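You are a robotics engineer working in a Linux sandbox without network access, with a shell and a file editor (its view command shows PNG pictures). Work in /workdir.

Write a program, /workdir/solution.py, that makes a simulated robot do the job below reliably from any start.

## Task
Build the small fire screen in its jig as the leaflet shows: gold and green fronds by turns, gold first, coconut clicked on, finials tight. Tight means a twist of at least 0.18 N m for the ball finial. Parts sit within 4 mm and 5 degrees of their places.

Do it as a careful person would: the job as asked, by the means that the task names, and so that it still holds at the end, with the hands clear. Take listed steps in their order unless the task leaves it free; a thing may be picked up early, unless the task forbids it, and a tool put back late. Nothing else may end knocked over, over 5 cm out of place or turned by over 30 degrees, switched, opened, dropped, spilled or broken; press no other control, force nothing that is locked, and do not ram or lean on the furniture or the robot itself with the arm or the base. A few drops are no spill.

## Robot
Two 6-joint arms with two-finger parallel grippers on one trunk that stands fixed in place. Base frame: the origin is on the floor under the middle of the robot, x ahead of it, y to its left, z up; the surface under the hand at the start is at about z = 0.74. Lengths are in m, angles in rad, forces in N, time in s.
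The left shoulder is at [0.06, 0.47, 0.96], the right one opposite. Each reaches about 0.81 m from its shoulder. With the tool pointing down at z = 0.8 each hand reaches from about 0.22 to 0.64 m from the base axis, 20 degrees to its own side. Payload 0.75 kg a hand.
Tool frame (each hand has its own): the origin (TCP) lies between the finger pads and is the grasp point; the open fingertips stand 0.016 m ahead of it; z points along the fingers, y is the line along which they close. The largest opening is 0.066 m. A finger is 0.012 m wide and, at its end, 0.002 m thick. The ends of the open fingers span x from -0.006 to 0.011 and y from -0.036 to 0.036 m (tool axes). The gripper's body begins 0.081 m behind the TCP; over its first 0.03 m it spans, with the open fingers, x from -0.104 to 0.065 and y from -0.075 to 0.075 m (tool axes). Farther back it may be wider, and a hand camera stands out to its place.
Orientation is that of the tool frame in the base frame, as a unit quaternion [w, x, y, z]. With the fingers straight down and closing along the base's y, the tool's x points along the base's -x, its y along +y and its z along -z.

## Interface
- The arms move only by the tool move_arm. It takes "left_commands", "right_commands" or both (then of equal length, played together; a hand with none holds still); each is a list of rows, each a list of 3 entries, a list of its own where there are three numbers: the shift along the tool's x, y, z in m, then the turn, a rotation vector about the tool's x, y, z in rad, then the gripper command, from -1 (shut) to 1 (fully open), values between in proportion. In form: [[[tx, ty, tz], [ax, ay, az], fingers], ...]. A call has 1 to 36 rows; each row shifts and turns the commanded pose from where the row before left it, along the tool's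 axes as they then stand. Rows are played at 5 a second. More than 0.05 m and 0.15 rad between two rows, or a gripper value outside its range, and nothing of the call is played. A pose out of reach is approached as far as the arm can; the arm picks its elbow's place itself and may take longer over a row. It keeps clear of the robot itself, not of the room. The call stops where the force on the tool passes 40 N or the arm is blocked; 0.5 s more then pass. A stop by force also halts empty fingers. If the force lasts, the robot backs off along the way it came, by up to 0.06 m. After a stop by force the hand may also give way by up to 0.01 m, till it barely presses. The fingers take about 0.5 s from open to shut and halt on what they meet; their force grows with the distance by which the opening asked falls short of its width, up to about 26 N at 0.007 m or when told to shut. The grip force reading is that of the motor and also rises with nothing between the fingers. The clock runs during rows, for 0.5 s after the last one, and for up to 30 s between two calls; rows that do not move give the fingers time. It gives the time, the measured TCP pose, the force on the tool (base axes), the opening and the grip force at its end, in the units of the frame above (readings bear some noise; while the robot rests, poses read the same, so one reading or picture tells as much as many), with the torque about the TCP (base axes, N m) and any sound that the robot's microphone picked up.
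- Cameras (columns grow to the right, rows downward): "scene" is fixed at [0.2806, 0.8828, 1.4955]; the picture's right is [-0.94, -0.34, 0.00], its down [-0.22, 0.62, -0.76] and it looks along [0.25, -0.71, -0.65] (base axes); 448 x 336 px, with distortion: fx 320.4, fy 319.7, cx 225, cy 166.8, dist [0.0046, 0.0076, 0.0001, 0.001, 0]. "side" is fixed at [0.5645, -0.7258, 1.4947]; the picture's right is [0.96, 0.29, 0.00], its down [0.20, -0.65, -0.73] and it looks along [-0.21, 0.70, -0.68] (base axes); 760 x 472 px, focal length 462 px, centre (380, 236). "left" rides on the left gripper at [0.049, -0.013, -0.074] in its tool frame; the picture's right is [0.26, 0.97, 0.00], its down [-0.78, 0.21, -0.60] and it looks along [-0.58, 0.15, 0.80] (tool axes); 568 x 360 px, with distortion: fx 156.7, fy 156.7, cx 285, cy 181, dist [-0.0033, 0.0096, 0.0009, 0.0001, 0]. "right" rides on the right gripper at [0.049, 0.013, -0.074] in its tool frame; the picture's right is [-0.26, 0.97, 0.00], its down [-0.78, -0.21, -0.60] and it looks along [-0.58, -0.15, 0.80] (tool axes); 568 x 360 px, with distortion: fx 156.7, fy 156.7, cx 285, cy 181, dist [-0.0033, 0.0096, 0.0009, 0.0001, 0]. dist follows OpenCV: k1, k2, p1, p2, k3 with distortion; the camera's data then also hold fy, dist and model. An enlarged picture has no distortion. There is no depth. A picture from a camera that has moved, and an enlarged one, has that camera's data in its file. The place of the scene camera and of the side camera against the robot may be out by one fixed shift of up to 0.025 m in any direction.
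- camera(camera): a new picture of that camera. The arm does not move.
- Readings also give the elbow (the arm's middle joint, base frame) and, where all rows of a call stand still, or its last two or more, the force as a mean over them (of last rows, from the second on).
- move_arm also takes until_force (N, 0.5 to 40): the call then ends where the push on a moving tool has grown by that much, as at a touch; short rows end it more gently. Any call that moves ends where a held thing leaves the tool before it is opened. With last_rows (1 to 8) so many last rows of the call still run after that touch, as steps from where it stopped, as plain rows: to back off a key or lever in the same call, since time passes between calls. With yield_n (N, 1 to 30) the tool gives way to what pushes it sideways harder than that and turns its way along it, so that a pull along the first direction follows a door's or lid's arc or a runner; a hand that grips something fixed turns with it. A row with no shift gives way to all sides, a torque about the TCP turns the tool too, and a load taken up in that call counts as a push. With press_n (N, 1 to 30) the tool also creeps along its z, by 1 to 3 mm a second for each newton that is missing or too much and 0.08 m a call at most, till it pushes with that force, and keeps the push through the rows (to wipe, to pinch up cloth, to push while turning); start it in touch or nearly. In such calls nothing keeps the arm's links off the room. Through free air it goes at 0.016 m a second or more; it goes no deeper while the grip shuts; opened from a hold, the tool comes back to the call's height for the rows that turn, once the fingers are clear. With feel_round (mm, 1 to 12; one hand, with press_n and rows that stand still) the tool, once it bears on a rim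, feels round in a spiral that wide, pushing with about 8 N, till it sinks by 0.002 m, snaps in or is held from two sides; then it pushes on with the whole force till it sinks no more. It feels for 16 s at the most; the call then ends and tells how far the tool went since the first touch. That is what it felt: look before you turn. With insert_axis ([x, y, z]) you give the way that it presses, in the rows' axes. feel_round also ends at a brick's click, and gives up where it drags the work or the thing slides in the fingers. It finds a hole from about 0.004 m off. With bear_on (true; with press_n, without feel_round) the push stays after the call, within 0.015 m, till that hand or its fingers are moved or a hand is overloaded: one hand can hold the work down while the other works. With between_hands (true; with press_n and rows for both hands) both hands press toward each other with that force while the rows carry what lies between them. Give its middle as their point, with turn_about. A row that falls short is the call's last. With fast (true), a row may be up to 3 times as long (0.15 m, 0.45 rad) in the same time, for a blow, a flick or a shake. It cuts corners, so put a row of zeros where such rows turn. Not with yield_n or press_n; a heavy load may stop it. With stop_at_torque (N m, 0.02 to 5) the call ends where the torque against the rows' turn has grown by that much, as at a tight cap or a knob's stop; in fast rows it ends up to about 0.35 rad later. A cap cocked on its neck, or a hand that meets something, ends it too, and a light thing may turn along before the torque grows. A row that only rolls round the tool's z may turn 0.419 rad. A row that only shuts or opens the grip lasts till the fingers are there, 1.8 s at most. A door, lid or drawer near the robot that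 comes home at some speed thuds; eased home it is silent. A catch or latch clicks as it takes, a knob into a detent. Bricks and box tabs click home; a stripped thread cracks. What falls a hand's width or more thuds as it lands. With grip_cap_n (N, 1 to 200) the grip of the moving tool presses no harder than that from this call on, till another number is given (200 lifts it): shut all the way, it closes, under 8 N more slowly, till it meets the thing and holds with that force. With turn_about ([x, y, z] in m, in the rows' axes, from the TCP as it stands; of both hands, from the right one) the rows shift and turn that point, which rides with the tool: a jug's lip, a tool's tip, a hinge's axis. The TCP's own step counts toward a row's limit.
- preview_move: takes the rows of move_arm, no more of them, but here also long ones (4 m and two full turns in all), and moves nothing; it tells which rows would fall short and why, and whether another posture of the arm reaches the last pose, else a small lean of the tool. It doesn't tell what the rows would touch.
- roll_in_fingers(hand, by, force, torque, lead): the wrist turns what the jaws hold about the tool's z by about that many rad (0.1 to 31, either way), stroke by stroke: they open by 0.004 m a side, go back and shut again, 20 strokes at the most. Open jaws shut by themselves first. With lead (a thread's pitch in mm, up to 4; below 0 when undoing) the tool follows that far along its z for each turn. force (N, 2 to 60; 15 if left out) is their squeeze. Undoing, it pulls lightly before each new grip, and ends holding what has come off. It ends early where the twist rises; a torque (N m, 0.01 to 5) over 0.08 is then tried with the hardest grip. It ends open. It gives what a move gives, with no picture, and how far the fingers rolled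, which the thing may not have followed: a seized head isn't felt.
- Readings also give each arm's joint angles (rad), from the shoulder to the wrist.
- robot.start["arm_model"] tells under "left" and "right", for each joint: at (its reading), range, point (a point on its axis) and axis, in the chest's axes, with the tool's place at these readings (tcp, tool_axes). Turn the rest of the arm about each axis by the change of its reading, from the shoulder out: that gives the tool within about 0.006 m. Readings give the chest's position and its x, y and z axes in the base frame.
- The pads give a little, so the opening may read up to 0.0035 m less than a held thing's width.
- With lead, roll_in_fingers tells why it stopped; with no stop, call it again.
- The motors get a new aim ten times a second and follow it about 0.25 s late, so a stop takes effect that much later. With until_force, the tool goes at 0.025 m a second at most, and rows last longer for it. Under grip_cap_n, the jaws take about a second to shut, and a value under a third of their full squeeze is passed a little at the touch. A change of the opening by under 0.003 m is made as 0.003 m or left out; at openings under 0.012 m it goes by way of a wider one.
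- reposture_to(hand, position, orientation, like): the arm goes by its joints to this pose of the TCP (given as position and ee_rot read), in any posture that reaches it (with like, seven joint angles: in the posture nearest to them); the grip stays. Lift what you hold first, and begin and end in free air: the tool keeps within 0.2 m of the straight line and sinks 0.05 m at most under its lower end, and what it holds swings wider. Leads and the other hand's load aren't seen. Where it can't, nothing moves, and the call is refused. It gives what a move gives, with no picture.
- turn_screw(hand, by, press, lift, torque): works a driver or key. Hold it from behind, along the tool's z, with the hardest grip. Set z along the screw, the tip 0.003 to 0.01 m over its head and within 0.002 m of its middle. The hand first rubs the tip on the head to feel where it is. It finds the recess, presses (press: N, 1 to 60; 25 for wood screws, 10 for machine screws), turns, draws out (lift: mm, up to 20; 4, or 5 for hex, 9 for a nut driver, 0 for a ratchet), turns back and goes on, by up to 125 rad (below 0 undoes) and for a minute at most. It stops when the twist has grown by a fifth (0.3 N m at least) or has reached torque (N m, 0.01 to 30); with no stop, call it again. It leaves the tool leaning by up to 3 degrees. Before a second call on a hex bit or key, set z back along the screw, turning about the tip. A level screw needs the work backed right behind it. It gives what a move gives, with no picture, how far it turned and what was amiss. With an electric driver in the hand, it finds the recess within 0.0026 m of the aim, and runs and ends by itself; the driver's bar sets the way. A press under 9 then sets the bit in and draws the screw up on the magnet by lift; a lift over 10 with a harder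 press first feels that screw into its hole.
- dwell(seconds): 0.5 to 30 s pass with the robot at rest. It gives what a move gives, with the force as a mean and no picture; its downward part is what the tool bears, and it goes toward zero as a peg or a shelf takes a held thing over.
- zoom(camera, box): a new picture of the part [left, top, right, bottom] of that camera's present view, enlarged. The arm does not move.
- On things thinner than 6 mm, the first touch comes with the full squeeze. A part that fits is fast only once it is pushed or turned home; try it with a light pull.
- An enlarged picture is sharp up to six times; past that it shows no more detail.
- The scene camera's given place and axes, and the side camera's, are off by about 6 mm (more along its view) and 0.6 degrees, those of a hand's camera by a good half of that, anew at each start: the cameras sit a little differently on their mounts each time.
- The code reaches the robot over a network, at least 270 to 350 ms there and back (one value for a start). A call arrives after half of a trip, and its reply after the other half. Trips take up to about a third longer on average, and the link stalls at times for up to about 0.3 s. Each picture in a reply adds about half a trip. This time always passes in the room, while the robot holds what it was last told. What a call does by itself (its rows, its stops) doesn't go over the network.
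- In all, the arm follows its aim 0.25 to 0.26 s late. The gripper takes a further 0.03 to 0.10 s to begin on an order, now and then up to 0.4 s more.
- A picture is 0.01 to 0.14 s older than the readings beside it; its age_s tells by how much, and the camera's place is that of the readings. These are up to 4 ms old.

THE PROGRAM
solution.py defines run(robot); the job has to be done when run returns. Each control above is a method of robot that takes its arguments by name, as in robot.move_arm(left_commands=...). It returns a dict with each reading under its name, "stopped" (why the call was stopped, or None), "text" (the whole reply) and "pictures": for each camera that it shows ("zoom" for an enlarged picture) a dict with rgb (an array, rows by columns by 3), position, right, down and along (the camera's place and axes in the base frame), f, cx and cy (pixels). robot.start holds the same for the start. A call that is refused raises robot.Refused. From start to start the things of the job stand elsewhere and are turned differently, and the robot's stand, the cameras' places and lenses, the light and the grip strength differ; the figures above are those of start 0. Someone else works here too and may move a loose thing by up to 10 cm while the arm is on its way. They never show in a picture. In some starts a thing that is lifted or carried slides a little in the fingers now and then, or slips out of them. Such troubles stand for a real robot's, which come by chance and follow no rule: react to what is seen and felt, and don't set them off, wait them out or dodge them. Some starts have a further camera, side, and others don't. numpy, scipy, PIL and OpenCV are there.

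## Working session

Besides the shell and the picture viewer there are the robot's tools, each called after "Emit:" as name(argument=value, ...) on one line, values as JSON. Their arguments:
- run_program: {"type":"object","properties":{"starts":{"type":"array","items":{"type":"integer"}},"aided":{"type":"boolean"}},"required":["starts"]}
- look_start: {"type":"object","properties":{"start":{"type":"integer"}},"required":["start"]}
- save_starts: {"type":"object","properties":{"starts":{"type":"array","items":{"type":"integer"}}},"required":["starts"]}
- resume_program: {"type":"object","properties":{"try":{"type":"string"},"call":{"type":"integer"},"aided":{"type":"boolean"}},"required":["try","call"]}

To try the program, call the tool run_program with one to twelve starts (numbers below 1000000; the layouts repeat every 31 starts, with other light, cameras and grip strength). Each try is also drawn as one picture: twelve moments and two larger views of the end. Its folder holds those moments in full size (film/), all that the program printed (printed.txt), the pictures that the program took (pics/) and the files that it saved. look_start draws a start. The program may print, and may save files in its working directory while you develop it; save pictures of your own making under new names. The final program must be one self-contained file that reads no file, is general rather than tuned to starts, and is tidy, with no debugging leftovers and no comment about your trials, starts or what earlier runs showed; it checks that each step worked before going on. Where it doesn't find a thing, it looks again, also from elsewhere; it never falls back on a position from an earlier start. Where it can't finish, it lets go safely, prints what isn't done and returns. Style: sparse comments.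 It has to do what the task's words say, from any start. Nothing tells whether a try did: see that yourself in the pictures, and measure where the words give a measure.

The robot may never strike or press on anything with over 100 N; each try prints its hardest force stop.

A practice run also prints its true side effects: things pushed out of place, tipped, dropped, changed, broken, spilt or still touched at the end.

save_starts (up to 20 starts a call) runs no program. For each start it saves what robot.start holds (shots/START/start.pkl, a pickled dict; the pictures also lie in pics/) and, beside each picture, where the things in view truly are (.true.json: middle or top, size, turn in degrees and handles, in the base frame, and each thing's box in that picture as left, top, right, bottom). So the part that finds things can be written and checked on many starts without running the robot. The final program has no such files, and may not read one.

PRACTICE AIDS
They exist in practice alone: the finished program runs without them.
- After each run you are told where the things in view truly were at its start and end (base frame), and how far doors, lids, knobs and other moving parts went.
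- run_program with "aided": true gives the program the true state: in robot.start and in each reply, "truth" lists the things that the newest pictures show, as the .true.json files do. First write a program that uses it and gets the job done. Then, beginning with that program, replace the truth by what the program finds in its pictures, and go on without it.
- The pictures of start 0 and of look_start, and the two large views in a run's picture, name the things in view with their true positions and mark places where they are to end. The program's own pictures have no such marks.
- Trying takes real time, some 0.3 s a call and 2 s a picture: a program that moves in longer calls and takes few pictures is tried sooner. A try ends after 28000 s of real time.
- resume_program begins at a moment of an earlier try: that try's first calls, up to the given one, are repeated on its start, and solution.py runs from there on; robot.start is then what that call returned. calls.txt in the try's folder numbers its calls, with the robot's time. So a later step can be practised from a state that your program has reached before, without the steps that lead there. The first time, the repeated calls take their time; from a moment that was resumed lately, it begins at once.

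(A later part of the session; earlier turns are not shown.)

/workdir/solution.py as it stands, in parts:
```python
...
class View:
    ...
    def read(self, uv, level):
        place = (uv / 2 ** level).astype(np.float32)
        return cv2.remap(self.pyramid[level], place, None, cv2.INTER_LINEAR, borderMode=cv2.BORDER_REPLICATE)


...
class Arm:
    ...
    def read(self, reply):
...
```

View /workdir/v/a.png

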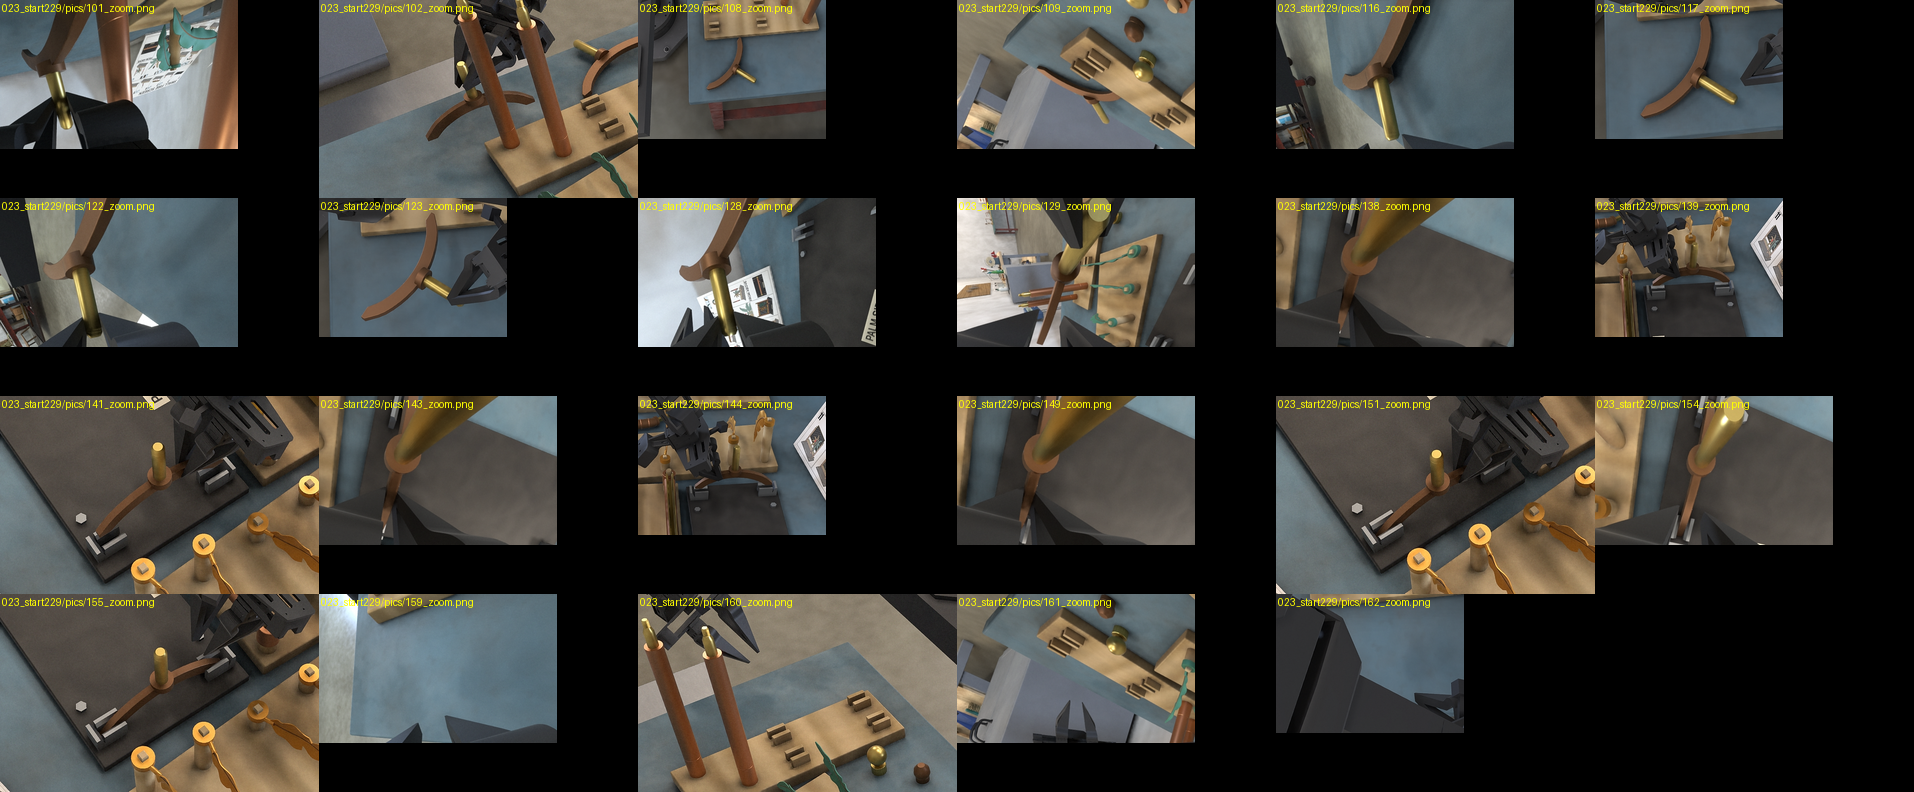

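View /workdir/v/b.png

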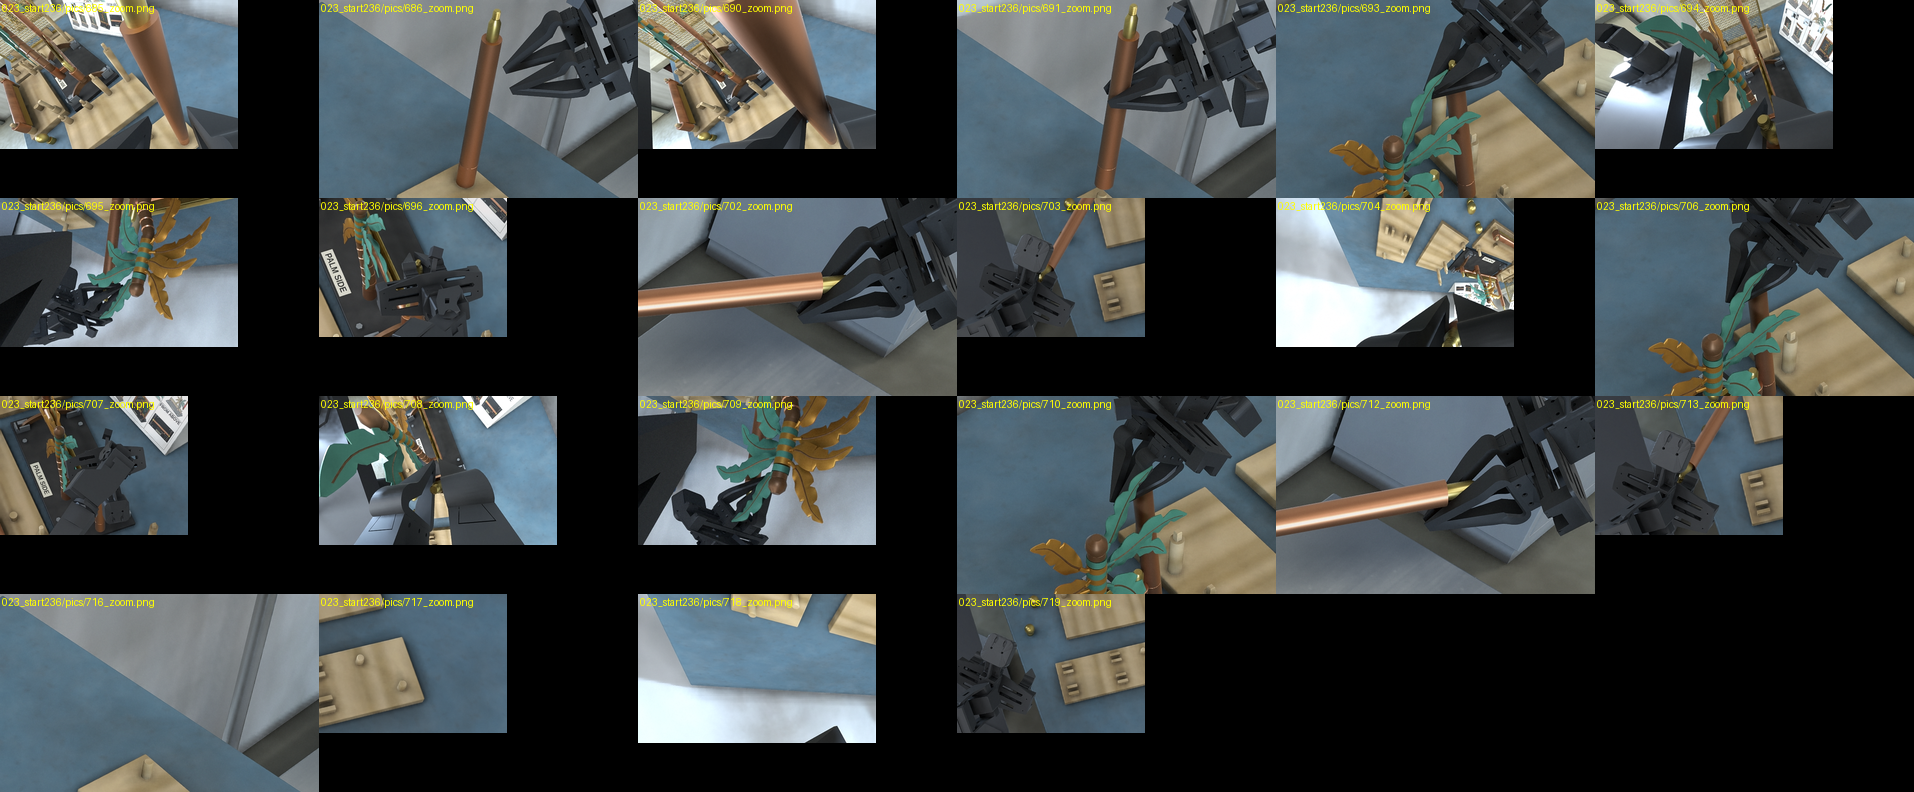

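```bash
cd /workdir && cmp solution.py dev/solution_023.py && echo "identical to tested build" && python3 -c "import ast;ast.parse(open('solution.py').read());print('parses')" && wc -l solution.py && grep -nE "#dev|\btruth\b|[^_.a-z]open\(|imread|imwrite|pickle|np\.load|np\.save" solution.py | head; grep -nE "^(import|from) " solution.py
```

```text
identical to tested build
parses
3017 solution.py
2:import itertools
3:from collections import Counter, namedtuple
4:from contextlib import suppress
5:from copy import copy
6:from functools import cached_property, reduce
8:import cv2
9:import numpy as np
10:from scipy.interpolate import CubicSpline
11:from scipy.sparse.csgraph import dijkstra
12:from scipy.spatial import ConvexHull, KDTree
13:from scipy.spatial.distance import cdist
14:from scipy.spatial.transform import Rotation
```

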